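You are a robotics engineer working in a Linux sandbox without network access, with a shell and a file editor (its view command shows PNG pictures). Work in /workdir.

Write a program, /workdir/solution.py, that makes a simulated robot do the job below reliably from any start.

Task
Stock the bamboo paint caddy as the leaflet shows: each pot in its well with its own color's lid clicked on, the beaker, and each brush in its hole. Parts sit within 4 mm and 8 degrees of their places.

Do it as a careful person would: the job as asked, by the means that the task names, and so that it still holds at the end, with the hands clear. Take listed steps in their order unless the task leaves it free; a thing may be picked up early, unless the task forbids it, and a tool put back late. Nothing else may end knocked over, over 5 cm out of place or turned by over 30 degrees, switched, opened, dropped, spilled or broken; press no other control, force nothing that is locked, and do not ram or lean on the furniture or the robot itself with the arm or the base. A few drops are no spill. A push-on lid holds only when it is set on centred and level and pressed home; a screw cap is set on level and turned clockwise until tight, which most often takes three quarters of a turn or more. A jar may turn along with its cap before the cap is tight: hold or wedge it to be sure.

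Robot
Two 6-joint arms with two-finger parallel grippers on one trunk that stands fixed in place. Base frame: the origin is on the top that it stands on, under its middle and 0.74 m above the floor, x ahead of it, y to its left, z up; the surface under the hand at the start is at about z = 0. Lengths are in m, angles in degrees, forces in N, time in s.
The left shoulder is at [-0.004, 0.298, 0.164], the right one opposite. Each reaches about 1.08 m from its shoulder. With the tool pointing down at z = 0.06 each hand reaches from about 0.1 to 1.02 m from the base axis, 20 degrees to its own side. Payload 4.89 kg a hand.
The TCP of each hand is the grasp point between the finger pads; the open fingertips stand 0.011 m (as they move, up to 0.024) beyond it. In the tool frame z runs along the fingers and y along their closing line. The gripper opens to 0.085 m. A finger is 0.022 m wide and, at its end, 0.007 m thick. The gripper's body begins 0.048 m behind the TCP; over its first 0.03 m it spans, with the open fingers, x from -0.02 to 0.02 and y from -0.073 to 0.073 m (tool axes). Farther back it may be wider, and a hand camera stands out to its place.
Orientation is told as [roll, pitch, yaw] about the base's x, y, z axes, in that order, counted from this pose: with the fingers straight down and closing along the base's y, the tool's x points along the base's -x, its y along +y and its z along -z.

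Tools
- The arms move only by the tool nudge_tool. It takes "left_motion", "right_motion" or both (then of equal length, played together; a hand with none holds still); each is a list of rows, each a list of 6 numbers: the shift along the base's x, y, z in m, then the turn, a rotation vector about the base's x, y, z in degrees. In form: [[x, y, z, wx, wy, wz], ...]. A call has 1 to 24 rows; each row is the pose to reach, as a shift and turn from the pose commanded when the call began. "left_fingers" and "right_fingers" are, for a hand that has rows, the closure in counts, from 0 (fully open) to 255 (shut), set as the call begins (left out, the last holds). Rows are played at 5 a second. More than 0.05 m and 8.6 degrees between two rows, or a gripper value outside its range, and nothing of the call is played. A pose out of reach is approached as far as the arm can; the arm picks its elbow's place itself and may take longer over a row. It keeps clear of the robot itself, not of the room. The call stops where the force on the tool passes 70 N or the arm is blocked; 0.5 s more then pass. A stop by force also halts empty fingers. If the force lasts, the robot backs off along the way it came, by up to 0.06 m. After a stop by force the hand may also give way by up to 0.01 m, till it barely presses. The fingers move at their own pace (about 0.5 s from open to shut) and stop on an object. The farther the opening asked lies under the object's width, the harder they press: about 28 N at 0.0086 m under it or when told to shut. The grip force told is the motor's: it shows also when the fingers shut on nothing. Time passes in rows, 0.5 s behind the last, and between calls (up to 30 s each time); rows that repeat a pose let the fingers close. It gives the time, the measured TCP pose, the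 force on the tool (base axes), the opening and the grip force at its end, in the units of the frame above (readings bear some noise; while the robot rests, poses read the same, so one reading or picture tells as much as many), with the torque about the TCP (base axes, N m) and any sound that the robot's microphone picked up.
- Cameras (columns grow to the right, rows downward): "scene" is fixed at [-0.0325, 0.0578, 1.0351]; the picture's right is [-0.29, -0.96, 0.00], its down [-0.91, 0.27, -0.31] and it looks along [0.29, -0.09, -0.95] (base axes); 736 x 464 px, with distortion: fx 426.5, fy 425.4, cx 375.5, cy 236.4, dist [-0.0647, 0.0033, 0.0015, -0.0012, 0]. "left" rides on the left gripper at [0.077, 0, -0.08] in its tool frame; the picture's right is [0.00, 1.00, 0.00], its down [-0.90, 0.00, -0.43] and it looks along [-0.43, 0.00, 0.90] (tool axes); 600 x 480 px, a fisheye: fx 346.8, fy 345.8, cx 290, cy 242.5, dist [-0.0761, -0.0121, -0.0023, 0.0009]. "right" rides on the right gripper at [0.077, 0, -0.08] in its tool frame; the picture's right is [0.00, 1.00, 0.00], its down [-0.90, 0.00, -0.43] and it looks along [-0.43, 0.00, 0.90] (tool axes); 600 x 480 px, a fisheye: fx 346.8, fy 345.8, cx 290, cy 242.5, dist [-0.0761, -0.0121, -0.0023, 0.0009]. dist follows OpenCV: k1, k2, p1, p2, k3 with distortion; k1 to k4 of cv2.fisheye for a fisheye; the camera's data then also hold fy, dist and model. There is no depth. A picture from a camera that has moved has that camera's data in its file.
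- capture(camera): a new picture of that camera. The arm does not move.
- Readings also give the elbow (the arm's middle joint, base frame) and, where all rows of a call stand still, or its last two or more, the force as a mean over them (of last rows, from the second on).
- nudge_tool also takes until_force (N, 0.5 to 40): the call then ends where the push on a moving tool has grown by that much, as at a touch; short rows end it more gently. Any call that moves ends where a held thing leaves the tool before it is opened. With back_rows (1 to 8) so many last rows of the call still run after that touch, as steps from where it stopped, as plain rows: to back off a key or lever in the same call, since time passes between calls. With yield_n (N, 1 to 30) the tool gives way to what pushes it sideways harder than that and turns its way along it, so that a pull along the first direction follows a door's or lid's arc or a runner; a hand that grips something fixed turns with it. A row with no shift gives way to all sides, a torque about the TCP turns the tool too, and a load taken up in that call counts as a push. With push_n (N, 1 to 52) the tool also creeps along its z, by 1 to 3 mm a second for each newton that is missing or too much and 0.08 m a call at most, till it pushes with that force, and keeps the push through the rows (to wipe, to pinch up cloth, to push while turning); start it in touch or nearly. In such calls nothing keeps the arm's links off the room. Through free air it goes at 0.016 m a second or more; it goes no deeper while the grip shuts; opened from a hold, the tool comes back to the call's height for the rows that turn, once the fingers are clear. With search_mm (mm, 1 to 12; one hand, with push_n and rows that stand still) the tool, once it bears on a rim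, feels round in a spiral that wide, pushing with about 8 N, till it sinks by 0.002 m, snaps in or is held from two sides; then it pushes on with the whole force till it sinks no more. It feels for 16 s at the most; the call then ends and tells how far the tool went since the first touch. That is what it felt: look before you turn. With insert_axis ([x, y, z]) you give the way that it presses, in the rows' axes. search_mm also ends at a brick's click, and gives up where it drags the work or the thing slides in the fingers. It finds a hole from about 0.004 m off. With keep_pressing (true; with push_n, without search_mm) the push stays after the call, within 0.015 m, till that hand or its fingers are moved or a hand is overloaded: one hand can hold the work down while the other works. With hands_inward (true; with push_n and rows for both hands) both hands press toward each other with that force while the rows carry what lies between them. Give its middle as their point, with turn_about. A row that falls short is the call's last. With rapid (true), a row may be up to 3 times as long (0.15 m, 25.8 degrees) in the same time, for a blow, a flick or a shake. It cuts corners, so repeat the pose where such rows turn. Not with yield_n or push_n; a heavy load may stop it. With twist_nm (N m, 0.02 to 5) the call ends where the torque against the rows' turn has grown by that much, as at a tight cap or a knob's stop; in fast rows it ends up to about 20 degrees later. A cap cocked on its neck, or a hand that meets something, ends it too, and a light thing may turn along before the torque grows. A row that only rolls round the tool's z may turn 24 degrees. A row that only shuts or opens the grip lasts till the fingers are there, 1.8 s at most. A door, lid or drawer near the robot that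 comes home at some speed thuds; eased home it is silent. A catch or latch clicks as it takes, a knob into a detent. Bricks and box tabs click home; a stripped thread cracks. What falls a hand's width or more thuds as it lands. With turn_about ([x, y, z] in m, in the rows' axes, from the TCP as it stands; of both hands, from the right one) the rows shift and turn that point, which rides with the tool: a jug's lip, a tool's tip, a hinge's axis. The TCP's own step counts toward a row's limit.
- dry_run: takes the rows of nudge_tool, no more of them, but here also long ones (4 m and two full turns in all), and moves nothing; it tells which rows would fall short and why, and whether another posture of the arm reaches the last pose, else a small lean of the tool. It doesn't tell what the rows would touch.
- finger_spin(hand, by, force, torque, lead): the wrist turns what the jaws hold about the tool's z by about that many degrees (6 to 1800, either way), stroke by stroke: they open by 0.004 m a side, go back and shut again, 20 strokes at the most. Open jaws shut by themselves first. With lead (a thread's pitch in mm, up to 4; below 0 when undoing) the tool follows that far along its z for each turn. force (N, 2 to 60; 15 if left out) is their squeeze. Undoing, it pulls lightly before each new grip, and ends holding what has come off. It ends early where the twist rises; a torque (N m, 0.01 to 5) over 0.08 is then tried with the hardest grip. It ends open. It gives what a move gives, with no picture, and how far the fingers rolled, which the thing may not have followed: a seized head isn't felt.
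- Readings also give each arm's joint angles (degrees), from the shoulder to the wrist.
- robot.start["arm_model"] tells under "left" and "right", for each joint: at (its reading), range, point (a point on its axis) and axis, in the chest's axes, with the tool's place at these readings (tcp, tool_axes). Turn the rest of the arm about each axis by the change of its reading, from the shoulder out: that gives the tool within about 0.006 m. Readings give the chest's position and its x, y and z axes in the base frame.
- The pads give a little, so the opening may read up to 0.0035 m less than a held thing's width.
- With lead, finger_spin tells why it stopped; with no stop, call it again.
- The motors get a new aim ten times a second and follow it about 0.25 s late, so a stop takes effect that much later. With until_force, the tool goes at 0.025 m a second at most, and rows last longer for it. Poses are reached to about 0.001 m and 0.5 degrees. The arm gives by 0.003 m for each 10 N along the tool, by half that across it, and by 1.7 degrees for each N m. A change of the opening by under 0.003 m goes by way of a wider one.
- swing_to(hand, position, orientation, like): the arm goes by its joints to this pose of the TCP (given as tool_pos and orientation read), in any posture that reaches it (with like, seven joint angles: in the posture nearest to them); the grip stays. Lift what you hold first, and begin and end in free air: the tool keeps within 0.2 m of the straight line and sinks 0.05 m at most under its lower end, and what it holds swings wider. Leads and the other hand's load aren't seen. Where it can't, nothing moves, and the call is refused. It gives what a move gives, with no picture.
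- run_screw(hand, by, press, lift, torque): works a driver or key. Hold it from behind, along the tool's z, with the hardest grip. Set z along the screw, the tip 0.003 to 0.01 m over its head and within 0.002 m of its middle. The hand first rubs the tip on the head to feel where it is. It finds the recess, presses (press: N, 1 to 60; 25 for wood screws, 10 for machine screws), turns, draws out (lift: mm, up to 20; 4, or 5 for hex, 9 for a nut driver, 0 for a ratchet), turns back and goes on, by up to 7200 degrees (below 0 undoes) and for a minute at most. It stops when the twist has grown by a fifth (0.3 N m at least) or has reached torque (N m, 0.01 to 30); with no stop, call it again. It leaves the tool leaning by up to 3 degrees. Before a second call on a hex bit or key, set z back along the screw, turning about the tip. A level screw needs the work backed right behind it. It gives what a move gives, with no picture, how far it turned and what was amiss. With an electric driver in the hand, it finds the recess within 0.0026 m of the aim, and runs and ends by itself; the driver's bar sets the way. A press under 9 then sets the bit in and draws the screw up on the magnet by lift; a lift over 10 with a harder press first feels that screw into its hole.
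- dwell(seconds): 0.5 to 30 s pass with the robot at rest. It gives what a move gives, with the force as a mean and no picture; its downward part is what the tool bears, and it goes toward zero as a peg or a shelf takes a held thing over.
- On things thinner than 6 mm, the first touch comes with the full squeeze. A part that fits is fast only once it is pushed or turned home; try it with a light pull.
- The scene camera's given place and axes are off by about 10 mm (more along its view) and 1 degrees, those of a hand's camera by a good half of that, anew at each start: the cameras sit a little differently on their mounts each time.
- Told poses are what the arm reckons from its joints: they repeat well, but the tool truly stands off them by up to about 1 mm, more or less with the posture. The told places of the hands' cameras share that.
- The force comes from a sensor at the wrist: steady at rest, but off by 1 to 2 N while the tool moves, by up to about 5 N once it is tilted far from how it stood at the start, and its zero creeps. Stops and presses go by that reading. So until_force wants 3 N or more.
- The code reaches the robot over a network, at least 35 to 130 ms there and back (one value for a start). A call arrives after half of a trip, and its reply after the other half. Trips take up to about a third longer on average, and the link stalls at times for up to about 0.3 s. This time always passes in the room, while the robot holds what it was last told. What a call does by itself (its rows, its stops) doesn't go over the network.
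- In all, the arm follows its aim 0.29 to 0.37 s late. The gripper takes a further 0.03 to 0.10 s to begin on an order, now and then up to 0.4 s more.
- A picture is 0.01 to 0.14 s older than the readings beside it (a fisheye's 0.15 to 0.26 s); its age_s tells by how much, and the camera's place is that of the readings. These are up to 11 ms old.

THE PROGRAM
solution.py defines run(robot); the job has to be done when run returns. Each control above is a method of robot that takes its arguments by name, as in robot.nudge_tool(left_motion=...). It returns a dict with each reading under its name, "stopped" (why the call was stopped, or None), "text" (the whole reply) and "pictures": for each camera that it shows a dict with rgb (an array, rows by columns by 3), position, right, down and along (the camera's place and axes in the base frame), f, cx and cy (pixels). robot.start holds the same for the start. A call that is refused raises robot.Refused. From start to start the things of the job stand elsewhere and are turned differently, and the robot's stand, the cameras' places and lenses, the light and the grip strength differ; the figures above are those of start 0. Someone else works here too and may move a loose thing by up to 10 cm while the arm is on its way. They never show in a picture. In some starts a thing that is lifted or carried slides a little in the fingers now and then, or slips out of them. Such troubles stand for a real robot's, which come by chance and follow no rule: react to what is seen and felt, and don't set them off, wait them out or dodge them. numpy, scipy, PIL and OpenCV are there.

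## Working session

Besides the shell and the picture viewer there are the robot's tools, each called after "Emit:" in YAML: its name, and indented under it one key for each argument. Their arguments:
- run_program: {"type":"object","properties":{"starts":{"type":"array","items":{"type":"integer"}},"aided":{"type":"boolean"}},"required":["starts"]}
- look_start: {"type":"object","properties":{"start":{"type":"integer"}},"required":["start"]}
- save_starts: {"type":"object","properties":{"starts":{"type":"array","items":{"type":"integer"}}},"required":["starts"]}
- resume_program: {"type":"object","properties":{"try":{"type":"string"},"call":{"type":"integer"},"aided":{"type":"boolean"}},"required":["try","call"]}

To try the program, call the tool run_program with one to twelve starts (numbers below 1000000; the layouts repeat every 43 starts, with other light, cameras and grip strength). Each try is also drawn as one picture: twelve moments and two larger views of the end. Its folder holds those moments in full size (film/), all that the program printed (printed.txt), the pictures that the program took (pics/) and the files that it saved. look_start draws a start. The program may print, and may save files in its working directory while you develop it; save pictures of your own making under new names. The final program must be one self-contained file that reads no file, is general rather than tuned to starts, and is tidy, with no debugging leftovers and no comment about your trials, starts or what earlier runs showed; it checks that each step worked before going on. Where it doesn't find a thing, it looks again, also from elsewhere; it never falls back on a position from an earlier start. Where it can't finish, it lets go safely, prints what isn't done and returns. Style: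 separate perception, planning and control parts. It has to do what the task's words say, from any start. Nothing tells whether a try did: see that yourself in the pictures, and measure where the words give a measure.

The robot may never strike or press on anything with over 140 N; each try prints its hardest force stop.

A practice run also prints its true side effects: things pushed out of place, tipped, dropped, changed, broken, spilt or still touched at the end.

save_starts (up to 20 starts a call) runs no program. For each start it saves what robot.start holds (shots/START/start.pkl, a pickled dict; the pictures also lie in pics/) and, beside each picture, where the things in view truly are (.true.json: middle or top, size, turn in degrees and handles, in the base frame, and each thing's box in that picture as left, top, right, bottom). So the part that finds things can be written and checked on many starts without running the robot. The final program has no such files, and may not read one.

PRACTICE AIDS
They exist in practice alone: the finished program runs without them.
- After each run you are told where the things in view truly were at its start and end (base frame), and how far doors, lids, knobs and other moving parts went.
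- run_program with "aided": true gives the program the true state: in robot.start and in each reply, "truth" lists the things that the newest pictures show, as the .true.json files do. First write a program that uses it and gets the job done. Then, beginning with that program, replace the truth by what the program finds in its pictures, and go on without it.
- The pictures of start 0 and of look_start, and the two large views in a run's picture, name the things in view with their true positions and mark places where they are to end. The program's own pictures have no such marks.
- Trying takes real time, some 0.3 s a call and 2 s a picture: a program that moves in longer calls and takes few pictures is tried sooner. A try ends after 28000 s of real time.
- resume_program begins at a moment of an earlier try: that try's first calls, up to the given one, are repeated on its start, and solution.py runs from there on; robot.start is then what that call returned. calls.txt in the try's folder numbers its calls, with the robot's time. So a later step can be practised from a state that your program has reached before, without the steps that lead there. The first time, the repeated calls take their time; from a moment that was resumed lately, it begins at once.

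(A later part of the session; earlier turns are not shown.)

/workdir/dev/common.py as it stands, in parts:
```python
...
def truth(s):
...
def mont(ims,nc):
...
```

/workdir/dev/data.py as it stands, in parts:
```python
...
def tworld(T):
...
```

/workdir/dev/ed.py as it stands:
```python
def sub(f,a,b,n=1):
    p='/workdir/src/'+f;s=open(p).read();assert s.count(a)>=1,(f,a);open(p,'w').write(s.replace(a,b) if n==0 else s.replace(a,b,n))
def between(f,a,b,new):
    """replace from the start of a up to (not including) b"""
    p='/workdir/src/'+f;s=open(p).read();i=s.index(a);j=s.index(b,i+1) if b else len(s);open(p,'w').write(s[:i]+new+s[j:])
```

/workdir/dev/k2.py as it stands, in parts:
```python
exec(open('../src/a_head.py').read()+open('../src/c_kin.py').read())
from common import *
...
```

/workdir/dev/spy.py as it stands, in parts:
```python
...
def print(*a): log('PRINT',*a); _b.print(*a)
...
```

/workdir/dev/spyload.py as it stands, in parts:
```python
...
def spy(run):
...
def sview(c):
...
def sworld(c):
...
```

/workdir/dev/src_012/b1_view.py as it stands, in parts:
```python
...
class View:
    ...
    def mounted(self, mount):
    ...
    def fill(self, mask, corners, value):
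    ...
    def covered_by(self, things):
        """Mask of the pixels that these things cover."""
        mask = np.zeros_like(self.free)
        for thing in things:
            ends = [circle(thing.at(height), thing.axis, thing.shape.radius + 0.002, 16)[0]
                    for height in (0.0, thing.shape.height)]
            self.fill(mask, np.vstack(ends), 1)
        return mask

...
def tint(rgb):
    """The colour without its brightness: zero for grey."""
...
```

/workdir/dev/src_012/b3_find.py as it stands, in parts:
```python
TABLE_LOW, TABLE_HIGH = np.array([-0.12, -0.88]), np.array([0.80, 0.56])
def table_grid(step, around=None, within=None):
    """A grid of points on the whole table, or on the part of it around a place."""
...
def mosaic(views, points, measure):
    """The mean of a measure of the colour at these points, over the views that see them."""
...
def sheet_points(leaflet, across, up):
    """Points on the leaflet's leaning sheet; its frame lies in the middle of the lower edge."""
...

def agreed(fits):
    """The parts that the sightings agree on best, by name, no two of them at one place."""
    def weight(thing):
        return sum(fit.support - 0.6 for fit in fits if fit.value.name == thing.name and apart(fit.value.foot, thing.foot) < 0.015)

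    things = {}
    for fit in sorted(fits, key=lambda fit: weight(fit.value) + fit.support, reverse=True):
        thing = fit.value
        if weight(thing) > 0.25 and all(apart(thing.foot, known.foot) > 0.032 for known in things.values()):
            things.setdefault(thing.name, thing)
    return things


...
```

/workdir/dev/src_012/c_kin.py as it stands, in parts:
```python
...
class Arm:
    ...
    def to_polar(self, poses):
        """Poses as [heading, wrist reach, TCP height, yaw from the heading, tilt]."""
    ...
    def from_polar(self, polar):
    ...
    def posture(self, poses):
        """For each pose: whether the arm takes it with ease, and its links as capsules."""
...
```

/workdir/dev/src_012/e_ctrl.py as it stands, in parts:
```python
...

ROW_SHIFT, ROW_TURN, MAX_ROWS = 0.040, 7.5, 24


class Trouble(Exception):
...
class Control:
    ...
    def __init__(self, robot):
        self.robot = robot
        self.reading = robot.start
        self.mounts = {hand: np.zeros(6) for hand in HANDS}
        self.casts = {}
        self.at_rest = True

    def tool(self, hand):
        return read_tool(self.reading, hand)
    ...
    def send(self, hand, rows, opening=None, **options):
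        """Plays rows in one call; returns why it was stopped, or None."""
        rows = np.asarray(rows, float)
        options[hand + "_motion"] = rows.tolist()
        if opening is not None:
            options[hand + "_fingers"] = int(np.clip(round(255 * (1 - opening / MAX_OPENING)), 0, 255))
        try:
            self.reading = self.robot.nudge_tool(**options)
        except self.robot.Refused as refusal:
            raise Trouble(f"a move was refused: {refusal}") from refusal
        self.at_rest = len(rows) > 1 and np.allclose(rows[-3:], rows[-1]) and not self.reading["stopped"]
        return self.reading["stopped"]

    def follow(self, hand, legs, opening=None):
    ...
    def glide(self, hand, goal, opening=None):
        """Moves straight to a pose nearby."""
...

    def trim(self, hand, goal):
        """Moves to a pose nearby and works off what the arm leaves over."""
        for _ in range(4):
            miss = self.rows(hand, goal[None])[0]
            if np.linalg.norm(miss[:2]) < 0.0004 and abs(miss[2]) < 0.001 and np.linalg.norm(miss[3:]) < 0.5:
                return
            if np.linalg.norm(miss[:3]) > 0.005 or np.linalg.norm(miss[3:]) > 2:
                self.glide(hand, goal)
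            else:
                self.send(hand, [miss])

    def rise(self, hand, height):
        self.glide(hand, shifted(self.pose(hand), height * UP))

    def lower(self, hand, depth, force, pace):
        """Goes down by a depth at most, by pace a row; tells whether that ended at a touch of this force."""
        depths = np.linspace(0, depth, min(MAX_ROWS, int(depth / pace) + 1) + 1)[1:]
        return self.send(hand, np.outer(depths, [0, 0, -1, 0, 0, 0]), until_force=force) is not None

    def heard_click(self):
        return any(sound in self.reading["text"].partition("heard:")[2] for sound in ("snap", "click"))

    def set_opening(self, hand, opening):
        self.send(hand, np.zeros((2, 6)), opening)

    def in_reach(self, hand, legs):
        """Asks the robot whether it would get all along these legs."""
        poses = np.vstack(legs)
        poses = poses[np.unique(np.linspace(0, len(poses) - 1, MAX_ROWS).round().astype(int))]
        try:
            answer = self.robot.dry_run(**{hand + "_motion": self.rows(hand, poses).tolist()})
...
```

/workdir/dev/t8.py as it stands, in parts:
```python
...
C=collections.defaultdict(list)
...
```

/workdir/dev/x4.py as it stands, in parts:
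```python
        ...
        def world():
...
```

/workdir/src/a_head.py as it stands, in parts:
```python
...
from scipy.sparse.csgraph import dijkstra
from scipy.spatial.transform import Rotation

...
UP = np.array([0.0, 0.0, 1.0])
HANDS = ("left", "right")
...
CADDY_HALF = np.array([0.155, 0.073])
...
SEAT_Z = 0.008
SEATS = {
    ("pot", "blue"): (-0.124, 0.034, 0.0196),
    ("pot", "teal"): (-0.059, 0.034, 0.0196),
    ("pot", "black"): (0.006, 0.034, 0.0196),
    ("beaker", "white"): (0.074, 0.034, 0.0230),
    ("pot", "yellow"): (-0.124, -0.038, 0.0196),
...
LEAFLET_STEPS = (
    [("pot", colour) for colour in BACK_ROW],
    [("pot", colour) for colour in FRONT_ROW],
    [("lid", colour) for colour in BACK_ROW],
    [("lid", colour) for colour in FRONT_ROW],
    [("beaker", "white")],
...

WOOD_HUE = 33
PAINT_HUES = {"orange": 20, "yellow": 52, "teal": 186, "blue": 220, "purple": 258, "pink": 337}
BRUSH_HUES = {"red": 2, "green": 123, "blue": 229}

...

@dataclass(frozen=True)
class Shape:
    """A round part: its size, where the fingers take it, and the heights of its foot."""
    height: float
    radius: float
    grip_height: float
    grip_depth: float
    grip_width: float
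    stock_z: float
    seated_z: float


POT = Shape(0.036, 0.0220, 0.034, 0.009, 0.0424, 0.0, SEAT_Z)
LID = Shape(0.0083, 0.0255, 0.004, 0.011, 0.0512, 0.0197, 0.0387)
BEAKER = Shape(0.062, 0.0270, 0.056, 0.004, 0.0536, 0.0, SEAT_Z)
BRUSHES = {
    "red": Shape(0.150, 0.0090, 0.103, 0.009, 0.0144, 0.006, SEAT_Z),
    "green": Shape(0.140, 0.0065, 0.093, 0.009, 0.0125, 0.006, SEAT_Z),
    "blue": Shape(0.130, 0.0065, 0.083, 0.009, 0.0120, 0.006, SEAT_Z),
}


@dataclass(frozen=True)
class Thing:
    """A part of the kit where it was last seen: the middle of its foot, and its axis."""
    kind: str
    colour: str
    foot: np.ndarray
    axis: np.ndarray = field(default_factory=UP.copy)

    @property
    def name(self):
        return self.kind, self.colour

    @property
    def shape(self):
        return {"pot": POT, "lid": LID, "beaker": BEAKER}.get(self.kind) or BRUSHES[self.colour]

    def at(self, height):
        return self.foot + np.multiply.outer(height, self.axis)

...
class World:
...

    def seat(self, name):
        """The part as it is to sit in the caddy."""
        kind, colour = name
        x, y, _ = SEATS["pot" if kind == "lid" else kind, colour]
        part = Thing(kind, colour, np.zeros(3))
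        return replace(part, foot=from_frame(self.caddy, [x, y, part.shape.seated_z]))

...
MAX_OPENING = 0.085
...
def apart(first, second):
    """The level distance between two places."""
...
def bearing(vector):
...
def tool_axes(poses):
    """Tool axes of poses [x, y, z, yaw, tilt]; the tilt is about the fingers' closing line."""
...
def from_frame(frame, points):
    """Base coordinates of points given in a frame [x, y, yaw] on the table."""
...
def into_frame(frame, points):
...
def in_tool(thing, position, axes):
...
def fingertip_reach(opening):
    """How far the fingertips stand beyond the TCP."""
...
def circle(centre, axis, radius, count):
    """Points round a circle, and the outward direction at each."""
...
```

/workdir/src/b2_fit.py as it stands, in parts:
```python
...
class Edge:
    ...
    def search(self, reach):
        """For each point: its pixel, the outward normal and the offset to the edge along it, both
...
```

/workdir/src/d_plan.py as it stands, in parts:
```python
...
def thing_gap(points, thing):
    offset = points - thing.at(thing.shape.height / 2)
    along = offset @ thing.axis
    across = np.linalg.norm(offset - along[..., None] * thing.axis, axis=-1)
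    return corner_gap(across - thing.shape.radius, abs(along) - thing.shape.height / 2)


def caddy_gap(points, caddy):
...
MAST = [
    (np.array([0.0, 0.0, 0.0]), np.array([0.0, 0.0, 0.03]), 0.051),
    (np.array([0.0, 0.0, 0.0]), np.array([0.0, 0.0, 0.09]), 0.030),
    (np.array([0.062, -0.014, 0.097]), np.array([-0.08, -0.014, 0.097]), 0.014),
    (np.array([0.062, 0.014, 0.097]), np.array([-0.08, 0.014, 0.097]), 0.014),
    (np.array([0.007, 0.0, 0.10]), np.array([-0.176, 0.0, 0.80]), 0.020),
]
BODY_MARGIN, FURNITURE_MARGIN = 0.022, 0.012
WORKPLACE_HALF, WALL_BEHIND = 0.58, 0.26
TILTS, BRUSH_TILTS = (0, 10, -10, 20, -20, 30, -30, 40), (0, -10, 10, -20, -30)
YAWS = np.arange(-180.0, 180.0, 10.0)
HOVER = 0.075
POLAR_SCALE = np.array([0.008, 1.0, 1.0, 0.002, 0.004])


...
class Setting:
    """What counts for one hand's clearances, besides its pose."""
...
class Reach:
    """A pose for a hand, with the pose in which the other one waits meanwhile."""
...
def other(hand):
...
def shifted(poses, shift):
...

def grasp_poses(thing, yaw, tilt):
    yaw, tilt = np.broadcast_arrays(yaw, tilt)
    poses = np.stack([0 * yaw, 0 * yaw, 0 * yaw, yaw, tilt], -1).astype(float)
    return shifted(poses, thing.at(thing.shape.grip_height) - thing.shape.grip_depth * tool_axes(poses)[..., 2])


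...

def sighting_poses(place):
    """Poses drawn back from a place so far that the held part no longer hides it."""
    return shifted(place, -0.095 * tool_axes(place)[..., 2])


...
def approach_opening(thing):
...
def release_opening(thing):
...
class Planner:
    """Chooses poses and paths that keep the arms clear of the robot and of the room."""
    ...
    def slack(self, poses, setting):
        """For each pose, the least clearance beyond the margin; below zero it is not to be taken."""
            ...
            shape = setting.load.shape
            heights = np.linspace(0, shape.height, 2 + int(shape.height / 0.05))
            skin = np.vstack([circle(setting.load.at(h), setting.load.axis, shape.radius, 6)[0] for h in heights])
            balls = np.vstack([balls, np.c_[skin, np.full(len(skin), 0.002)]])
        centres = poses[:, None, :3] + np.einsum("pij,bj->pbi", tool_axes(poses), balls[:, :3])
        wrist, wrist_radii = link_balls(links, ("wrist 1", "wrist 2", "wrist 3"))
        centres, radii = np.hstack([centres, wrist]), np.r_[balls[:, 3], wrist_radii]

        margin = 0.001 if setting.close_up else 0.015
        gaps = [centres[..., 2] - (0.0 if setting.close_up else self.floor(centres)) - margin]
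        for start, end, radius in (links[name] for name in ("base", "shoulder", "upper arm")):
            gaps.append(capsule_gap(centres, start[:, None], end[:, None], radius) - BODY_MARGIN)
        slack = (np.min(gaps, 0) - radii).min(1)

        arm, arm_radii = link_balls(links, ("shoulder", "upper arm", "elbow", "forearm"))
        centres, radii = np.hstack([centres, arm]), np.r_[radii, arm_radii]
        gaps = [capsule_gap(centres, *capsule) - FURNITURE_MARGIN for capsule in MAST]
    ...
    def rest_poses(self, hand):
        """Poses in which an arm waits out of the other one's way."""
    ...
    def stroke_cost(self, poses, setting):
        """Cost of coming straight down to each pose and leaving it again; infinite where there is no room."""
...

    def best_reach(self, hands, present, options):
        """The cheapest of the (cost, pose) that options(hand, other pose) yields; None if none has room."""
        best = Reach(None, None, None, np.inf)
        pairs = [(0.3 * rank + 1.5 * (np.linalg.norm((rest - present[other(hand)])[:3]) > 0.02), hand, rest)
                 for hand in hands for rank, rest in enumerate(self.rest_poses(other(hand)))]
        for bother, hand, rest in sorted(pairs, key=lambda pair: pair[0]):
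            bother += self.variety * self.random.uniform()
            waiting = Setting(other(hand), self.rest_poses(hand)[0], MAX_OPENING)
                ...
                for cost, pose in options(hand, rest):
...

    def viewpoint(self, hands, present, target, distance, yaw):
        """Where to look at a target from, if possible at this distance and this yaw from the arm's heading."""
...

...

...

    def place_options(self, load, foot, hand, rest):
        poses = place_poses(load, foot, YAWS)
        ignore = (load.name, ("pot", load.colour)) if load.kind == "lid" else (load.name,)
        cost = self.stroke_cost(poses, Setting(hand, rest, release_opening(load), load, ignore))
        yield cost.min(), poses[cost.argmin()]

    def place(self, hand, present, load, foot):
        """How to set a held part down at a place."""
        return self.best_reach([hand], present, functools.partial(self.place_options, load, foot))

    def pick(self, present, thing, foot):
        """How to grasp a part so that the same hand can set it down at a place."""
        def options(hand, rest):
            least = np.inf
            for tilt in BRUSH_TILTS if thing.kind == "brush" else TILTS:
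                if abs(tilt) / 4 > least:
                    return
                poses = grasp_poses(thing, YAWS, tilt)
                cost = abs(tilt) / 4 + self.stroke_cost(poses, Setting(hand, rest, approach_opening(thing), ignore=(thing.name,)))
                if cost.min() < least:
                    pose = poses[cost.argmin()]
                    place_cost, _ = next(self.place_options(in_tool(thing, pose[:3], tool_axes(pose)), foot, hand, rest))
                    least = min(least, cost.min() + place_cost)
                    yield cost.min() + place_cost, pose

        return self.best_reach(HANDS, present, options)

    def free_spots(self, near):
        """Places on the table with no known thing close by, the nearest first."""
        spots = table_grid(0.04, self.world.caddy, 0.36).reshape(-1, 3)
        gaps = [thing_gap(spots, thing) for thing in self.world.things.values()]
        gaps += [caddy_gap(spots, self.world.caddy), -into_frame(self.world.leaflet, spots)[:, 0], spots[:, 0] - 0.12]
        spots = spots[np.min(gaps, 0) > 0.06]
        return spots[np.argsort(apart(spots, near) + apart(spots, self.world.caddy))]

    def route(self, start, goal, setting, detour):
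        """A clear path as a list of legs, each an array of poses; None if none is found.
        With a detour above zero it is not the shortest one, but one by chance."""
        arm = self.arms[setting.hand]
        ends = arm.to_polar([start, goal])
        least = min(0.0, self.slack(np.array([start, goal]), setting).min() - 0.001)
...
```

```bash
cd /workdir/dev; python - <<'EOF'
from ed import *
# ---------------- head
between('a_head.py','@dataclass(frozen=True)\nclass Shape','    def seat(self','''@dataclass(frozen=True)
class Shape:
    """A round part: its size, where the fingers take it, and the heights of its foot."""
    height: float
    foot_radius: float
    radius: float
    grip_height: float
    grip_depth: float
    grip_width: float
    stock_z: float
    seated_z: float


POT = Shape(0.036, 0.0170, 0.0220, 0.034, 0.009, 0.0424, 0.0, SEAT_Z)
LID = Shape(0.0083, 0.0255, 0.0255, 0.004, 0.011, 0.0512, 0.0197, 0.0387)
BEAKER = Shape(0.062, 0.0210, 0.0270, 0.056, 0.004, 0.0536, 0.0, SEAT_Z)
BRUSHES = {
    "red": Shape(0.150, 0.005, 0.0090, 0.103, 0.009, 0.0144, 0.006, SEAT_Z),
    "green": Shape(0.140, 0.005, 0.0065, 0.093, 0.009, 0.0120, 0.006, SEAT_Z),
    "blue": Shape(0.130, 0.005, 0.0065, 0.083, 0.009, 0.0120, 0.006, SEAT_Z),
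}


@dataclass(frozen=True)
class Thing:
    """A part of the kit where it was last seen: the middle of its foot, and its axis."""
    kind: str
    colour: str
    foot: np.ndarray
    axis: np.ndarray = field(default_factory=UP.copy)
    fallen: bool = False

    @property
    def name(self):
        return self.kind, self.colour

    @property
    def shape(self):
        return {"pot": POT, "lid": LID, "beaker": BEAKER}.get(self.kind) or BRUSHES[self.colour]

    @property
    def middle(self):
        return self.at(self.shape.height / 2)

    @property
    def lean(self):
        return np.degrees(np.arccos(np.clip(self.axis[2], -1, 1)))

    def at(self, height):
        return self.foot + np.multiply.outer(height, self.axis)

    def rims(self, count=12, margin=0.0):
        """Points round both ends."""
        ends = ((0.0, self.shape.foot_radius), (self.shape.height, self.shape.radius))
        return np.vstack([circle(self.at(height), self.axis, radius + margin, count)[0] for height, radius in ends])


@dataclass
class World:
    """What has been found so far; the caddy and the leaflet are frames [x, y, yaw].
    For a part that is lost, it holds the place near which to look for it."""
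    things: dict = field(default_factory=dict)
    caddy: np.ndarray = None
    leaflet: np.ndarray = None
    seated: set = field(default_factory=set)
    lost: dict = field(default_factory=dict)
    bare_spots: np.ndarray = None

    def lose(self, name, near):
        self.things.pop(name, None)
        self.seated.discard(name)
        self.lost[name] = near * [1, 1, 0]

    def find(self, thing):
        self.things[thing.name] = thing
        self.lost.pop(thing.name, None)

''')
sub('a_head.py',''')

WOOD_HUE''',''')
PARTS = sum(LEAFLET_STEPS, [])

WOOD_HUE''')
sub('b1_view.py','''            ends = [circle(thing.at(height), thing.axis, thing.shape.radius + 0.002, 16)[0]
                    for height in (0.0, thing.shape.height)]
            self.fill(mask, np.vstack(ends), 1)
''','''            self.fill(mask, thing.rims(16, 0.003), 1)
''')
# ---------------- planning
sub('d_plan.py','thing.at(thing.shape.height / 2)','thing.middle')
sub('d_plan.py','''TILTS, BRUSH_TILTS = (0, 10, -10, 20, -20, 30, -30, 40), (0, -10, 10, -20, -30)
''','''TILTS, BRUSH_TILTS = (0, 10, -10, 20, -20, 30, -30, 40), (0, -5, 5, -10, 10, -15, -20, -30, -40)
LEAST_TILT, MOST_TILT, LYING = -50, 55, 75
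''')
between('d_plan.py','def grasp_poses','def sighting_poses','''def held_over(poses, points, ground):
    """The poses, raised as far as it takes to keep these points of the tool above a height."""
    lowest = poses[..., 2] + (tool_axes(poses)[..., 2, :] @ np.transpose(points)).min(-1)
    return shifted(poses, np.multiply.outer(np.maximum(ground - lowest, 0), UP))


def fingertips(thing):
    """The corners of the fingers' ends when they hold this part, with a little room beyond them."""
    return np.array([[x, 0.0, fingertip_reach(thing.shape.grip_width) + 0.0024] for x in (-0.011, 0.011)])


def grasp_poses(thing, yaw, tilt):
    poses = turned_poses(yaw, tilt)
    poses = shifted(poses, thing.at(thing.shape.grip_height) - thing.shape.grip_depth * tool_axes(poses)[..., 2])
    return held_over(poses, fingertips(thing), max(thing.fallen * thing.rims()[:, 2].min(), 0.0))


def grasp_choices(thing, final):
    """Ways to grasp a part, as (cost, yaws, tilt), the cheapest first. The pads lie along its axis.
    A final grasp is one from which it can be seated; another one may only serve to stand or lay it on the table."""
    if thing.lean < 5:
        return [(abs(tilt) / 4, YAWS, tilt) for tilt in (BRUSH_TILTS if thing.kind == "brush" else TILTS)]
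    least, most = (LEAST_TILT, max(BRUSH_TILTS)) if thing.kind == "brush" else (min(TILTS), max(TILTS))
    choices = []
    for side, tilt in itertools.product((1, -1), range(LEAST_TILT, MOST_TILT + 1, 5)):
        yaws = YAWS if thing.lean > 175 else np.array([bearing(side * thing.axis)])
        upright = tilt - side * thing.lean
        beyond = abs(upright - np.clip(upright, LEAST_TILT + 2, MOST_TILT - 2))
        if least + 2 <= upright <= most or not final and beyond <= LYING + 2:
            choices.append(((tilt / 25) ** 2 + (setting_tilt(upright) / 25) ** 2 + 12 * (beyond > 0), yaws, tilt))
    return sorted(choices, key=lambda choice: choice[0])


def setting_tilt(upright):
    """The tilt at which a held part is upright, or if that is too much, the one at which it nearly lies."""
    if LEAST_TILT - 8 <= upright <= MOST_TILT:
        return upright
    return np.clip(upright - np.sign(upright) * LYING, LEAST_TILT, MOST_TILT)


def place_poses(load, foot, yaw):
    """Poses in which a held part has its foot at this place."""
    poses = turned_poses(yaw, setting_tilt(np.degrees(np.arctan2(load.axis[0], -load.axis[2]))))
    return held_over(shifted(poses, foot - tool_axes(poses) @ load.foot), np.vstack([fingertips(load), load.rims()]), 0.0)


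''')
sub('d_plan.py','def held_over','''def turned_poses(yaw, tilt):
    yaw, tilt = np.broadcast_arrays(yaw, tilt)
    return np.stack([0 * yaw, 0 * yaw, 0 * yaw, yaw, tilt], -1).astype(float)


def held_over''')
sub('d_plan.py','''    yaw, tilt = np.broadcast_arrays(yaw, tilt)
    poses = np.stack([0 * yaw, 0 * yaw, 0 * yaw, yaw, tilt], -1).astype(float)
    sight =''','''    poses = turned_poses(yaw, tilt)
    sight =''')
between('d_plan.py','    def best_reach','    def viewpoint','''    def swings_clear(self, hand, start, goal, things):
        """Whether the shoulder, which turns with the arm whatever its path, clears these things between two poses."""
        arm = self.arms[hand]
        _, links = arm.posture(arm.from_polar(np.linspace(*arm.to_polar([start, goal]), 30)))
        _, ends, radius = links["shoulder"]
        return all(thing_gap(ends, thing).min() > radius + TRAVEL_MARGIN for thing in things)

    def best_reach(self, hands, present, options):
        """The cheapest of the (cost, pose) that options(hand, other pose) yields; None if none has room."""
        best, things = Reach(None, None, None, np.inf), self.world.things.values()
        pairs = [(0.3 * rank + 1.5 * (np.linalg.norm((rest - present[other(hand)])[:3]) > 0.02), hand, rest)
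                 for hand in hands for rank, rest in enumerate(self.rest_poses(other(hand)))]
        for bother, hand, rest in sorted(pairs, key=lambda pair: pair[0]):
            bother += self.variety * self.random.uniform()
            waiting = Setting(other(hand), self.rest_poses(hand)[0], MAX_OPENING)
            if (bother < best.cost and self.slack(rest, waiting)[0] > 0
                    and self.swings_clear(other(hand), present[other(hand)], rest, things)):
                for cost, pose in options(hand, rest):
                    if bother + cost < best.cost and self.swings_clear(hand, present[hand], pose, things):
                        best = Reach(hand, rest, pose, bother + cost)
        return best if best.hand else None

''')
between('d_plan.py','    def place_options','    def route','''    def place_options(self, load, foot, hand, rest):
        """Yields the best pose; it costs more if the part, once there, would shut an arm in."""
        poses = place_poses(load, foot, YAWS)
        ignore = (load.name, ("pot", load.colour)) if load.kind == "lid" else (load.name,)
        cost = self.stroke_cost(poses, Setting(hand, rest, release_opening(load), load, ignore))
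        pose = poses[cost.argmin()]
        shut_in = [not self.swings_clear(arm, start, self.rest_poses(arm)[0], [Thing(*load.name, foot)])
                   for arm, start in ((hand, pose), (other(hand), rest))]
        yield cost.min() + 10 * sum(shut_in), pose

    def place(self, hand, present, load, foot):
        """How to set a held part down at a place."""
        return self.best_reach([hand], present, functools.partial(self.place_options, load, foot))

    def pick(self, present, thing, foot, final=True):
        """How to grasp a part so that the same hand can set it down at a place."""
        def options(hand, rest):
            least = np.inf
            for strain, yaws, tilt in grasp_choices(thing, final):
                if strain > least:
                    return
                poses = grasp_poses(thing, yaws, tilt)
                cost = strain + self.stroke_cost(poses, Setting(hand, rest, approach_opening(thing), ignore=(thing.name,)))
                if cost.min() < least:
                    pose = poses[cost.argmin()]
                    place_cost, _ = next(self.place_options(in_tool(thing, pose[:3], tool_axes(pose)), foot, hand, rest))
                    least = min(least, cost.min() + place_cost)
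                    yield cost.min() + place_cost, pose

        return self.best_reach(HANDS, present, options)

    def free_spots(self, near):
        """Bare places on the table with no known thing close by, the nearest first."""
        spots = self.world.bare_spots
        gaps = [thing_gap(spots, thing) for thing in self.world.things.values()]
        gaps += [caddy_gap(spots, self.world.caddy), -into_frame(self.world.leaflet, spots)[:, 0], spots[:, 0] - 0.12]
        spots = spots[np.min(gaps, 0) > 0.06]
        return spots[np.argsort(apart(spots, near) + apart(spots, self.world.caddy))]

''')
sub('d_plan.py','BODY_MARGIN, FURNITURE_MARGIN = 0.022, 0.012','BODY_MARGIN, FURNITURE_MARGIN, TRAVEL_MARGIN = 0.022, 0.012, 0.015')
sub('d_plan.py','0.001 if setting.close_up else 0.015','0.001 if setting.close_up else TRAVEL_MARGIN')
EOF
cat > pl3.py <<'EOF'
from data import *
import time,sys
from multiprocessing import Pool
LEAF=pickle.load(open('/workdir/dev/leaf.pkl','rb')) if os.path.exists('/workdir/dev/leaf.pkl') else {}
def true_world(s):
    w=tworld(truth(s));p=w.things['lid','pink'].foot
    w.leaflet=LEAF.get(s,np.array([.53,p[1]+.21,0]));w.bare_spots=table_grid(.04).reshape(-1,3)
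    return w
def sim(s):
    w=true_world(s);P=Planner(start(s),w);t=time.time();out=[];pres={h:P.rest_poses(h)[0] for h in HANDS}
    def go(h,goal,opening,load=None):
        ok=P.route(pres[h],goal,Setting(h,pres[other(h)],opening,load,(load.name,) if load else ()),0) is not None
        if ok: pres[h]=goal
        return ok
    def park(h,rest):
        return go(other(h),rest,.06) or go(h,P.rest_poses(h)[0],.06) and go(other(h),rest,.06)
    for step in LEAFLET_STEPS:
      for name in (P.order(pres,step) if hasattr(P,'order') else step):
        th=w.things[name];foot=w.seat(name).foot;r=P.pick(pres,th,foot)
        if r is None: out.append('###')
        else:
            h=r.hand;txt=h[0].upper()+(f'{r.pose[4]:.0f}' if r.pose[4] else '')+('(%.0f)'%r.cost if r.cost>12 else '')
            if not park(h,r.other_pose): txt+='!o'
            if not go(h,shifted(r.pose,HOVER*UP),approach_opening(th)): txt+='!p'
            load=in_tool(th,r.pose[:3],tool_axes(r.pose));q=P.place(h,pres,load,foot)
            if q is None: txt+='!!'
            else:
                if not park(h,q.other_pose): txt+='!O'
                if not go(h,sighting_poses(q.pose),th.shape.grip_width,load): txt+='!c'
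                pres[h]=shifted(q.pose,HOVER*UP)
            out.append(txt)
        w.things[name]=w.seat(name)
    return f"{s} {' '.join(out)} {round(time.time()-t)}s"
if __name__=='__main__':
    with Pool(2) as p:
        for r in p.imap(sim,[int(a) for a in sys.argv[1:]] or range(43)): print(r,flush=True)
EOF
cat > mkleaf.py <<'EOF'
import glob,re,pickle,numpy as np
L={}
for f in glob.glob('/workdir/runs/*/spy.txt'):
    m=re.search(r'SURVEY \[(.*?)\] \[(.*?)\]',open(f).read())
    if m: L[int(re.search(r'start(\d+)',f).group(1))%43]=np.array(m.group(2).split(),float)/[1e3,1e3,1]
pickle.dump(L,open('/workdir/dev/leaf.pkl','wb'));print(len(L))
EOF
python mkleaf.py; OMP_NUM_THREADS=1 timeout 560 python pl3.py
```

```text
13
0 L L L L L R R R R R L L L L L R R R 16s
1 L L R R R R10 L L L R L L L L L R R R 19s
2 L L L L L L L-20 L L L L L L L L R R R 15s
3 R L L L L L L L L L L-20 L L L L R R R 14s
4 R R R R R R R R R R L L L L L R R R 19s
5 R R R R R R R R L R L-10 L L-10 L-10 L R(13) ### ### 23s
6 L L L R R R L L L R L-20 L L L L R10(16) L-20(24) L-20 17s
7 R R R R R R R R L R L-10 L L-10 L-10 L R R R 19s
8 R R R R R R R R R R L L L L L R R R 14s
9 R R R R R-10 R L L L R L L L L L R R R 15s
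10 R R R R L L L L L R L L L L L R R R 14s
11 L L-10 L L L L L L L R L L L L R R R R 15s
12 R10 R R R R R R R L R L-10 R L L-10 L-10 R R(12) ### 20s
13 R R R R R-10 R R R R R L L L L L R R R 14s
14 L L20 L L L L L L L L L L L L L R R R 12s
15 L L L L L L L L L R L L L L L R R R 12s
16 L L L L R R R R R R L L L L L R R R 12s
17 L20 L L L L L L L L L L-10 L L L L R R5 R 14s
18 L L L L L L L10 R R R L L L L R R R R 14s
19 R R R L R R R R R R L L L L L R R R 12s
20 R R20 R R R L L R R10 R R R R20 R R R R R 12s
21 L L L L L L L L L R L L L L L R R R 12s
22 L R R R R R L L L R L L L L L R L-5 R 13s
23 L L L L L L L L L L L-10 L L L L R R R 12s
24 L L-10 L L10 L R R R R R L L L L L L L-5 L 12s
25 R R R R R20 R R-10 R R R L L L L L R R R 12s
26 R R R R L L L L L R L L L L L R R R 11s
27 L L L L R R R R R R L L L R R R R5 R 11s
28 L L L L L R R R R R L L L L L R R R 12s
29 R R L L L L L R R R10 R10 R R10 R10 R R R R 14s
30 L L L L L L L L L R L L L L L R R R 10s
31 L L L L L L L10 L L R L L L L L R R R 10s
32 L L L L L R R R R R L L L L L R R R 12s
33 L L R R R10 R R R R R L L L L L R R R 12s
34 L L R R R R R R R R L L L L L R R5 R 15s
35 L L L L L R R R R R L L L R R R R R 13s
36 R L L-10 L L L L L L L-10 L-10 L L-10 L-10 L R R R 17s
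37 R R R R R L L L L R L L L L L10 R R R 12s
38 L L L L L20 L L L L R L L L L L R R R 11s
39 L L L L L L L L L R L L L L L R R R 11s
40 L10 L L L R R L L L L L L L R10 R R R R 15s
41 L-10 L10 L L L L L L L R L-10 L L L L R R R 14s
42 L L L R R R R R R R L L L L L R R R 13s
```

```bash
cd /workdir/dev; cat > pl4.py <<'EOF'
from pl3 import *
def f(a):
    s,order=a;w=true_world(s);P=Planner(start(s),w);out=[f'{s} {w.caddy}']
    for n in PARTS[:15]: w.things[n]=w.seat(n)
    for c in order:
        t=w.things['brush',c];foot=w.seat(t.name).foot;line=f'  {c} {foot[:2]} '
        arm=P.arms['right']
        rests=[('right','L0',P.rest_poses('left')[0])]+[('left',str(o),arm.from_polar([-o,r,h,0,0])) for o,r,h in ((25,.4,.38),(-25,.28,.62),(70,.4,.38),(110,.35,.42),(150,.3,.42))]
        for hand,lab,rest in rests:
            ok=[]
            for tilt in BRUSH_TILTS:
                g=grasp_poses(t,0,tilt);load=in_tool(t,g[:3],tool_axes(g))
                a=next(P.place_options(load,foot,hand,rest))[0]
                if a<99:
                    pk=P.stroke_cost(grasp_poses(t,YAWS,tilt),Setting(hand,rest,approach_opening(t),ignore=(t.name,))).min()
                    ok.append(f'{tilt}'+'t'*int(a//10)+('' if pk<99 else 'x'))
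            if ok: line+=f'| {hand[0].upper()}/{lab}: '+' '.join(ok[:5])
        out.append(line);w.things[t.name]=w.seat(t.name)
    return '\n'.join(out)
with Pool(2) as p:
    for r in p.imap(f,[(s,o) for s in (5,6,12) for o in (('blue','green','red'),('red','green','blue'))]): print(r)
EOF
OMP_NUM_THREADS=1 timeout 560 python pl4.py
```

```text
5 [   0.25   -0.2  -165.  ]
  blue [ 0.1  -0.19] | R/L0: 0t -5t 5t -10t 10t| L/-25: -5tx -10tx 10tx -15tx -20tx| L/70: 0x -5x 5x -10x 10x| L/110: 0x -5x 5x -10x 10x| L/150: 0x -5x 5x -10x 10x
  green [ 0.12 -0.24] | R/L0: -5t 5t -10t 10t| L/-25: -15tx -20tx -30tx| L/70: -10tx| L/110: -5tx 5tx -10tx 10tx -30tx| L/150: 0tx -5tx 5tx -10tx 10tx
  red [ 0.13 -0.28] | L/-25: -30tx| L/150: -5tx 5tx -10tx 10tx -30tx
5 [   0.25   -0.2  -165.  ]
  red [ 0.13 -0.28] | R/L0: -20t -30t -40t| L/-25: -15tx -20tx -30tx| L/110: -15tx -20tx -30tx -40tx| L/150: -5tx 5tx -10tx 10tx -15tx
  green [ 0.12 -0.24] | R/L0: -5tx 5tx -10tx 10tx -15tx| L/-25: -15tx -20tx -30tx -40t| L/70: -10tx -15tx -20tx -30tx -40t| L/110: -5tx 5tx -10tx 10tx -15tx| L/150: 0tx -5tx 5tx -10tx 10tx
  blue [ 0.1  -0.19] | R/L0: 0tx -5tx 5tx -10tx 10tx| L/-25: -5tx -10tx -15tx -20tx -30tx| L/70: 0x -5x 5x -10x 10x| L/110: 0x -5x 5x -10x 10x| L/150: 0x -5x 5x -10x 10x
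6 [  0.18  -0.12 -96.  ]
  blue [ 0.12 -0.24] | R/L0: -5t -10t 10t -15t -20t| L/-25: -15tx -20t -30t -40t| L/70: -15tx -20tx -30t -40t| L/110: -5tx 5tx -10tx 10tx -15tx| L/150: 0tx -5tx 5tx -10tx 10tx
  green [ 0.17 -0.25] | R/L0: 0tx -5tx 5tx -10t 10tx| L/-25: 0tx -5tx 5tx -10tx 10tx| L/70: -30tx| L/110: -5tx 5tx -10tx 10tx -15tx| L/150: -5tx 5tx -10tx 10tx -15tx
  red [ 0.21 -0.25] | R/L0: 0 -5 5 -10 10| L/-25: 0x -5x 5x -10x 10x| L/70: -30tx| L/110: -5tx 5tx -10tx 10tx -15tx| L/150: -10tx 10tx -15tx -20tx -30tx
6 [  0.18  -0.12 -96.  ]
  red [ 0.21 -0.25] | R/L0: 0 -5 5 -10 10| L/-25: 0x -5x 5x -10x 10x| L/70: -30tx| L/110: -5tx 5tx -10tx 10tx -15tx| L/150: -5tx 5tx -10tx 10tx -15tx
  green [ 0.17 -0.25] | R/L0: 0tx -5tx 5tx -10t 10tx| L/-25: 0tx -5tx 5tx -10tx 10tx| L/70: -30tx -40tx| L/110: -10tx 10tx -15tx -20tx -30tx| L/150: -5tx 5tx -10tx 10tx -15tx
  blue [ 0.12 -0.24] | R/L0: -10tx 10tx -15t -20t -30t| L/-25: -40t| L/70: -15tx -20tx -30t -40t| L/110: -5tx 5tx -10tx 10tx -15tx| L/150: 0tx -5tx 5tx -10tx 10tx
12 [   0.2    -0.19 -170.  ]
  blue [ 0.06 -0.16] | R/L0: 0 -5 5 -10 10| L/25: -10x -15x -20x -30x -40x| L/-25: -5x -10x 10x -15x -20x| L/70: 0x -5x 5x -10x 10x| L/110: 0x -5x 5x -10x 10x| L/150: 0x -5x 5x -10x 10x
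  green [ 0.07 -0.21] | R/L0: 0t -5t 5t -10t 10t| L/70: 0x -5x 5x -10x 10x| L/110: 0x -5x 5x -10x 10x| L/150: 0x -5x 5x -10x 10x
  red [ 0.08 -0.25] | L/70: -5tx -10tx| L/110: -10tx 10tx -30tx| L/150: 0tx -5tx 5tx -10tx 10tx
12 [   0.2    -0.19 -170.  ]
  red [ 0.08 -0.25] | R/L0: -15t -20t -30t -40t| L/70: -5tx -10tx -15tx -20tx -30tx| L/110: -10tx 10tx -15tx -20tx -30tx| L/150: 0tx -5tx 5tx -10tx 10tx
  green [ 0.07 -0.21] | R/L0: 0t -5t 5t -10t 10t| L/70: 0x -5x 5x -10x 10x| L/110: 0x -5x 5x -10x 10x| L/150: 0x -5x 5x -10x 10x
  blue [ 0.06 -0.16] | R/L0: 0 -5 5 -10 10| L/25: -10x -15x -20x -30x -40| L/-25: -5x -10x -15x -20x -30x| L/70: 0x -5x 5x -10x 10x| L/110: 0x -5x 5x -10x 10x| L/150: 0x -5x 5x -10x 10x
```

```bash
cd /workdir/dev
python - <<'EOF'
from ed import *
sub('b3_find.py','def agreed(','''def find_clutter(views, world):
    """Places that no view shows as the plain grey table, other than under the caddy and the parts."""
    grid = table_grid(0.01)
    plain = mosaic(views, grid, lambda rgb: np.linalg.norm(tint(rgb), axis=-1) < 0.11)
    places = grid[plain < 0.3]
    gaps = [apart(places, thing.foot) - thing.shape.radius for thing in world.things.values() if thing.shape.stock_z == 0]
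    beyond_caddy = (abs(into_frame(world.caddy, places)[:, :2]) - CADDY_HALF).max(1)
    return places[np.min(gaps + [beyond_caddy], 0) > 0.025]


def agreed(''')
sub('a_head.py','bare_spots: np.ndarray = None','clutter: np.ndarray = None')
EOF
cat > q12.py <<'EOF'
from spyload import *
ims=[]
for s in (5,6,12,24,0,20):
    L=spy(('011' if s==0 else '012')+'_start%d'%s);C=[c for c in L if c.get('state')]
    k=[i for i,c in enumerate(C) if 'fetch' in c['state']['where']][0];w=sworld(C[k]);m=C[k]['state']['mounts']
    V=[sview(c).mounted(m[c['state']['hand']]) for c in C[:k]]
    g=table_grid(.0025);im=np.dstack([mosaic(V,g,lambda r:r[...,i]) for i in (2,1,0)]).clip(0,255).astype(np.uint8)
    cl=find_clutter(V,w);pickle.dump(cl,open(f'clutter{s}.pkl','wb'))
    for p in cl:
        i,j=(p[:2]-TABLE_LOW)/.0025;cv2.circle(im,(int(j),int(i)),1,(0,0,255),-1)
    ims.append(im[::-1,::-1])
cv2.imwrite('/tmp/a.png',mont(ims,3))
EOF
OMP_NUM_THREADS=1 python q12.py
```

```text
(no output)
```

View /tmp/a.png

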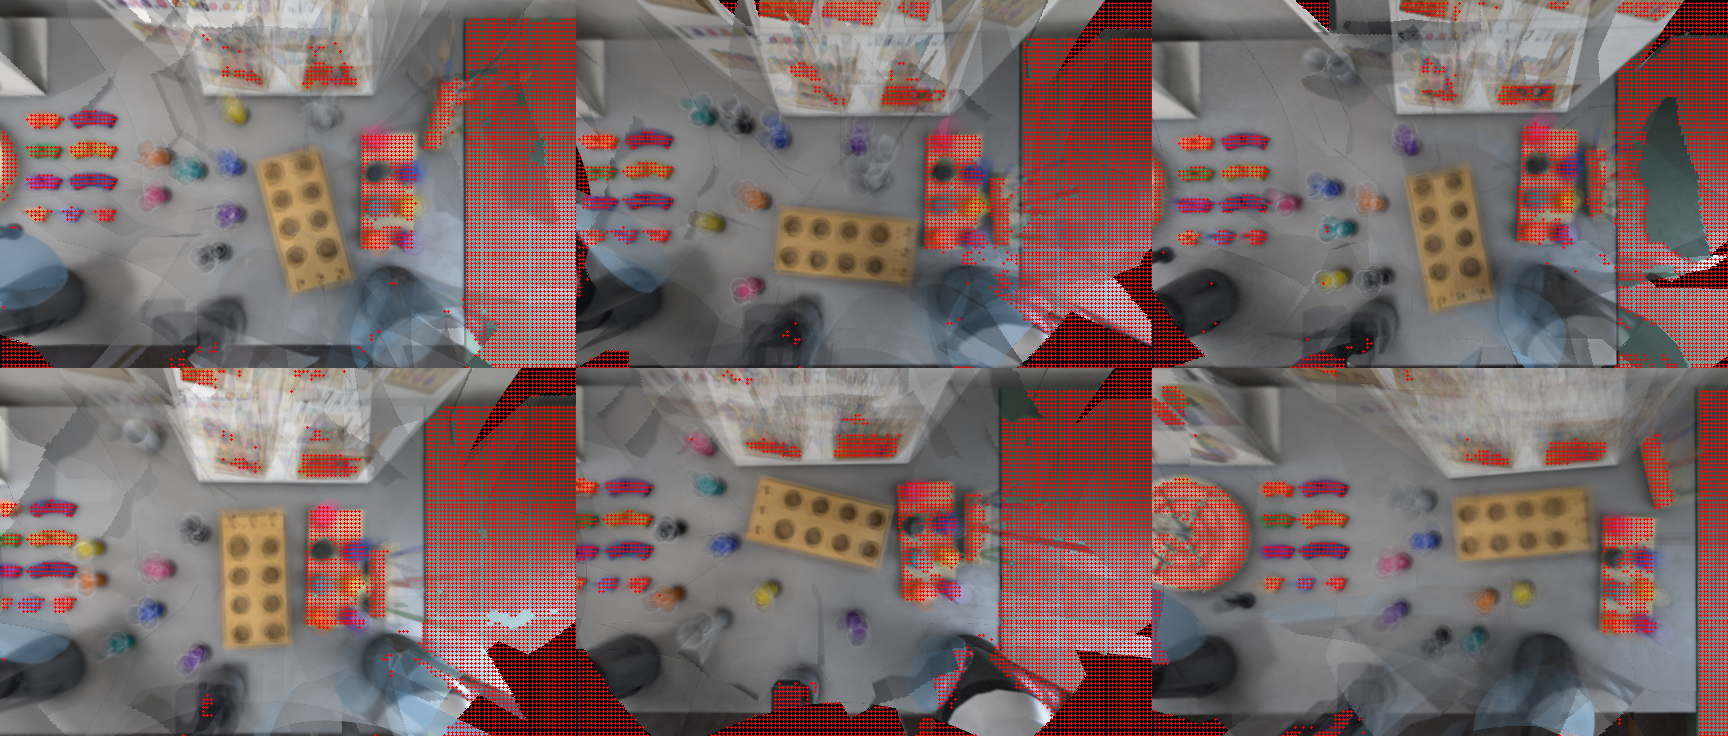

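```bash
cd /workdir/dev; python - <<'EOF'
from ed import *
between('d_plan.py','    def free_spots','    def route','''    def obstacles(self):
        """Places on the table where something other than the caddy is."""
        marks = [self.world.clutter, sheet_points(self.world.leaflet, np.linspace(-1, 1, 100), 0.0)]
        marks += [thing.rims() for thing in self.world.things.values()]
        marks += [circle(foot, UP, 0.08, 24)[0] for foot in [MAST[0][0]] + [arm.shoulder for arm in self.arms.values()]]
        return np.vstack(marks) * [1, 1, 0]

    def free_spots(self, near):
        """Bare places on the table between the robot and the leaflet, the nearest first."""
        spots = table_grid(0.04).reshape(-1, 3)
        gaps = [KDTree(self.obstacles()).query(spots)[0], caddy_gap(spots, self.world.caddy),
                -into_frame(self.world.leaflet, spots)[:, 0], spots[:, 0] - 0.08]
        spots = spots[np.min(gaps, 0) > 0.07]
        return spots[np.argsort(apart(spots, near) + apart(spots, self.world.caddy))]

    def crowding(self, caddy, colours=BRUSHES):
        """How far these brushes, once in the caddy, would stand inside the circles that the shoulders sweep."""
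        holes = from_frame(caddy, [SEATS["brush", colour] for colour in colours])
        return sum(np.maximum(SHOULDER_SWEEP - apart(holes, arm.shoulder), 0).sum() for arm in self.arms.values())

    def caddy_slide(self):
        """A small move [x, y, yaw] of the caddy over bare table that takes its brush holes out of the shoulders' way."""
        caddy, obstacles = self.world.caddy, self.obstacles()
        obstacles = obstacles[caddy_gap(obstacles, caddy) < 0.12]
        room = np.minimum(caddy_gap(obstacles, caddy) - 0.001, 0.018)
        steps = np.linspace(-1, 1, 9)
        slides = [np.array([x, y, yaw]) for x, y, yaw in itertools.product(steps, repeat=3) if np.hypot(x, y) < 1.07]
        slides.sort(key=lambda slide: self.crowding(caddy + slide * MOST_SLIDE) + 0.004 * np.linalg.norm(slide))
        return next(slide for slide in slides * MOST_SLIDE
                    if all((caddy_gap(obstacles, caddy + share * slide) > room).all() for share in (0.3, 0.6, 1.0)))

    def caddy_grasp(self, present, slide):
        """How to take the empty caddy by the wall between its two middle wells, for this move."""
        def options(hand, rest):
            for side, tilt in itertools.product((0, 180), (0, 10, -10)):
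                poses = np.array([caddy_grip_pose(self.world.caddy + share * slide, side, tilt) for share in (0, 1)])
                yield abs(tilt) / 2 + self.stroke_cost(shifted(poses, 0.016 * UP), Setting(hand, rest, CADDY_OPENING)).max(), poses

        return self.best_reach(HANDS, present, options)

''')
sub('d_plan.py','def sighting_poses','''def caddy_grip_pose(caddy, side, tilt):
    x, y, _ = np.mean([SEATS["pot", "black"], SEATS["pot", "pink"]], 0)
    pose = turned_poses(caddy[2] + side, tilt)
    return shifted(pose, from_frame(caddy, [x, y, SEAT_Z + 0.004]) - fingertip_reach(CADDY_WALL) * tool_axes(pose)[:, 2])


def sighting_poses''')
sub('d_plan.py','''.max(), poses
''','''.max(), poses[0]
''')
sub('d_plan.py','HOVER = 0.075','''HOVER = 0.075
SHOULDER_SWEEP, MOST_SLIDE = 0.245, np.array([0.038, 0.038, 20.0])
CADDY_WALL, CADDY_OPENING = 0.039, 0.058''')
sub('a_head.py','from scipy.spatial.transform','from scipy.spatial import KDTree\nfrom scipy.spatial.transform')

between('e_ctrl.py','    def trim','    def set_opening','''    def rise(self, hand, height):
        self.glide(hand, shifted(self.pose(hand), height * UP))

    def feel(self, hand, shift, force, pace):
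        """Moves by a shift at most, by pace a row; tells whether that ended at a touch of this force."""
        shares = np.linspace(0, 1, min(MAX_ROWS, int(np.linalg.norm(shift) / pace) + 1) + 1)[1:]
        return self.send(hand, np.outer(shares, np.r_[shift, 0, 0, 0]), until_force=force) is not None

    def steer_down(self, hand, point, target):
        """Comes down from RUN_IN above till a point of the tool is at a target, or till a touch. A joint that turns
        back overshoots, so what the arm leaves over is worked off on the way down, and only in part at each step."""
        for height in np.linspace(RUN_IN, 0.0, 5)[1:]:
            position, axes = self.tool(hand)
            miss = target + height * UP - position - axes @ point
            share = 0.6 * (np.linalg.norm(miss[:2]) > 0.00035)
            if (share or not height) and self.feel(hand, miss * [share, share, 1.0], 6.0, 0.006):
                return

''')
sub('e_ctrl.py','0.040, 7.5, 24\n','0.040, 7.5, 24\nRUN_IN = 0.016\n')
sub('e_ctrl.py','        self.at_rest = True\n','        self.at_rest = True\n        self.clicks = 0\n')
sub('e_ctrl.py','''        return self.reading["stopped"]
''','''        self.clicks += any(sound in self.reading["text"].partition("heard:")[2] for sound in ("snap", "click"))
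        return self.reading["stopped"]
''')
EOF
sed -i 's/w.bare_spots=table_grid(.04).reshape(-1,3)/w.clutter=pickle.load(open(f"clutter{s}.pkl","rb")) if os.path.exists(f"clutter{s}.pkl") else np.vstack([t.rims(12,.012) for t in w.things.values() if t.kind=="lid"])/' pl3.py
python - <<'EOF'
s=open('pl3.py').read()
s=s.replace("    for step in LEAFLET_STEPS:","""    sl=P.caddy_slide()
    if sl.any():
        r=P.caddy_grasp(pres,sl);out.append(f'slide {sl*[1e3,1e3,1]} {P.crowding(w.caddy):.3f}->{P.crowding(w.caddy+sl):.3f} {r and (r.hand,r.pose[4])}');w.caddy=w.caddy+sl
    for step in LEAFLET_STEPS:""").replace("(P.order(pres,step) if hasattr(P,'order') else step)","sorted(step,key=lambda n:n[0]=='brush' and P.crowding(w.caddy,[n[1]]))")
open('pl3.py','w').write(s)
EOF
python - <<'EOF'
from pl3 import *
print([(s,round(Planner(start(s),None).crowding(true_world(s).caddy),3)) for s in range(43) if Planner(start(s),None).crowding(true_world(s).caddy)>0])
EOF
OMP_NUM_THREADS=1 timeout 560 python pl3.py 5 6 12 7
```

```text
[(5, np.float64(0.159)), (6, np.float64(0.117)), (12, np.float64(0.112)), (18, np.float64(0.028))]
5 slide [  9.5  38.  -20. ] 0.159->0.017 ('right', np.float64(0.0)) R R R R R R R R L R L-10 L L-10 L-10 R R R R 16s
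6 slide [ 9.5 38.  15. ] 0.117->0.015 ('left', np.float64(0.0)) L L L R R R L L L R L-20 L L L L R-15 R R 16s
12 slide [ 19.   28.5 -20. ] 0.112->0.003 ('right', np.float64(0.0)) R10 R R R R R R R L R L-10 R L L-10 L R R R 17s
7 R R R R R R R R L R L-10 L L-10 L-10 L R R R 16s
```

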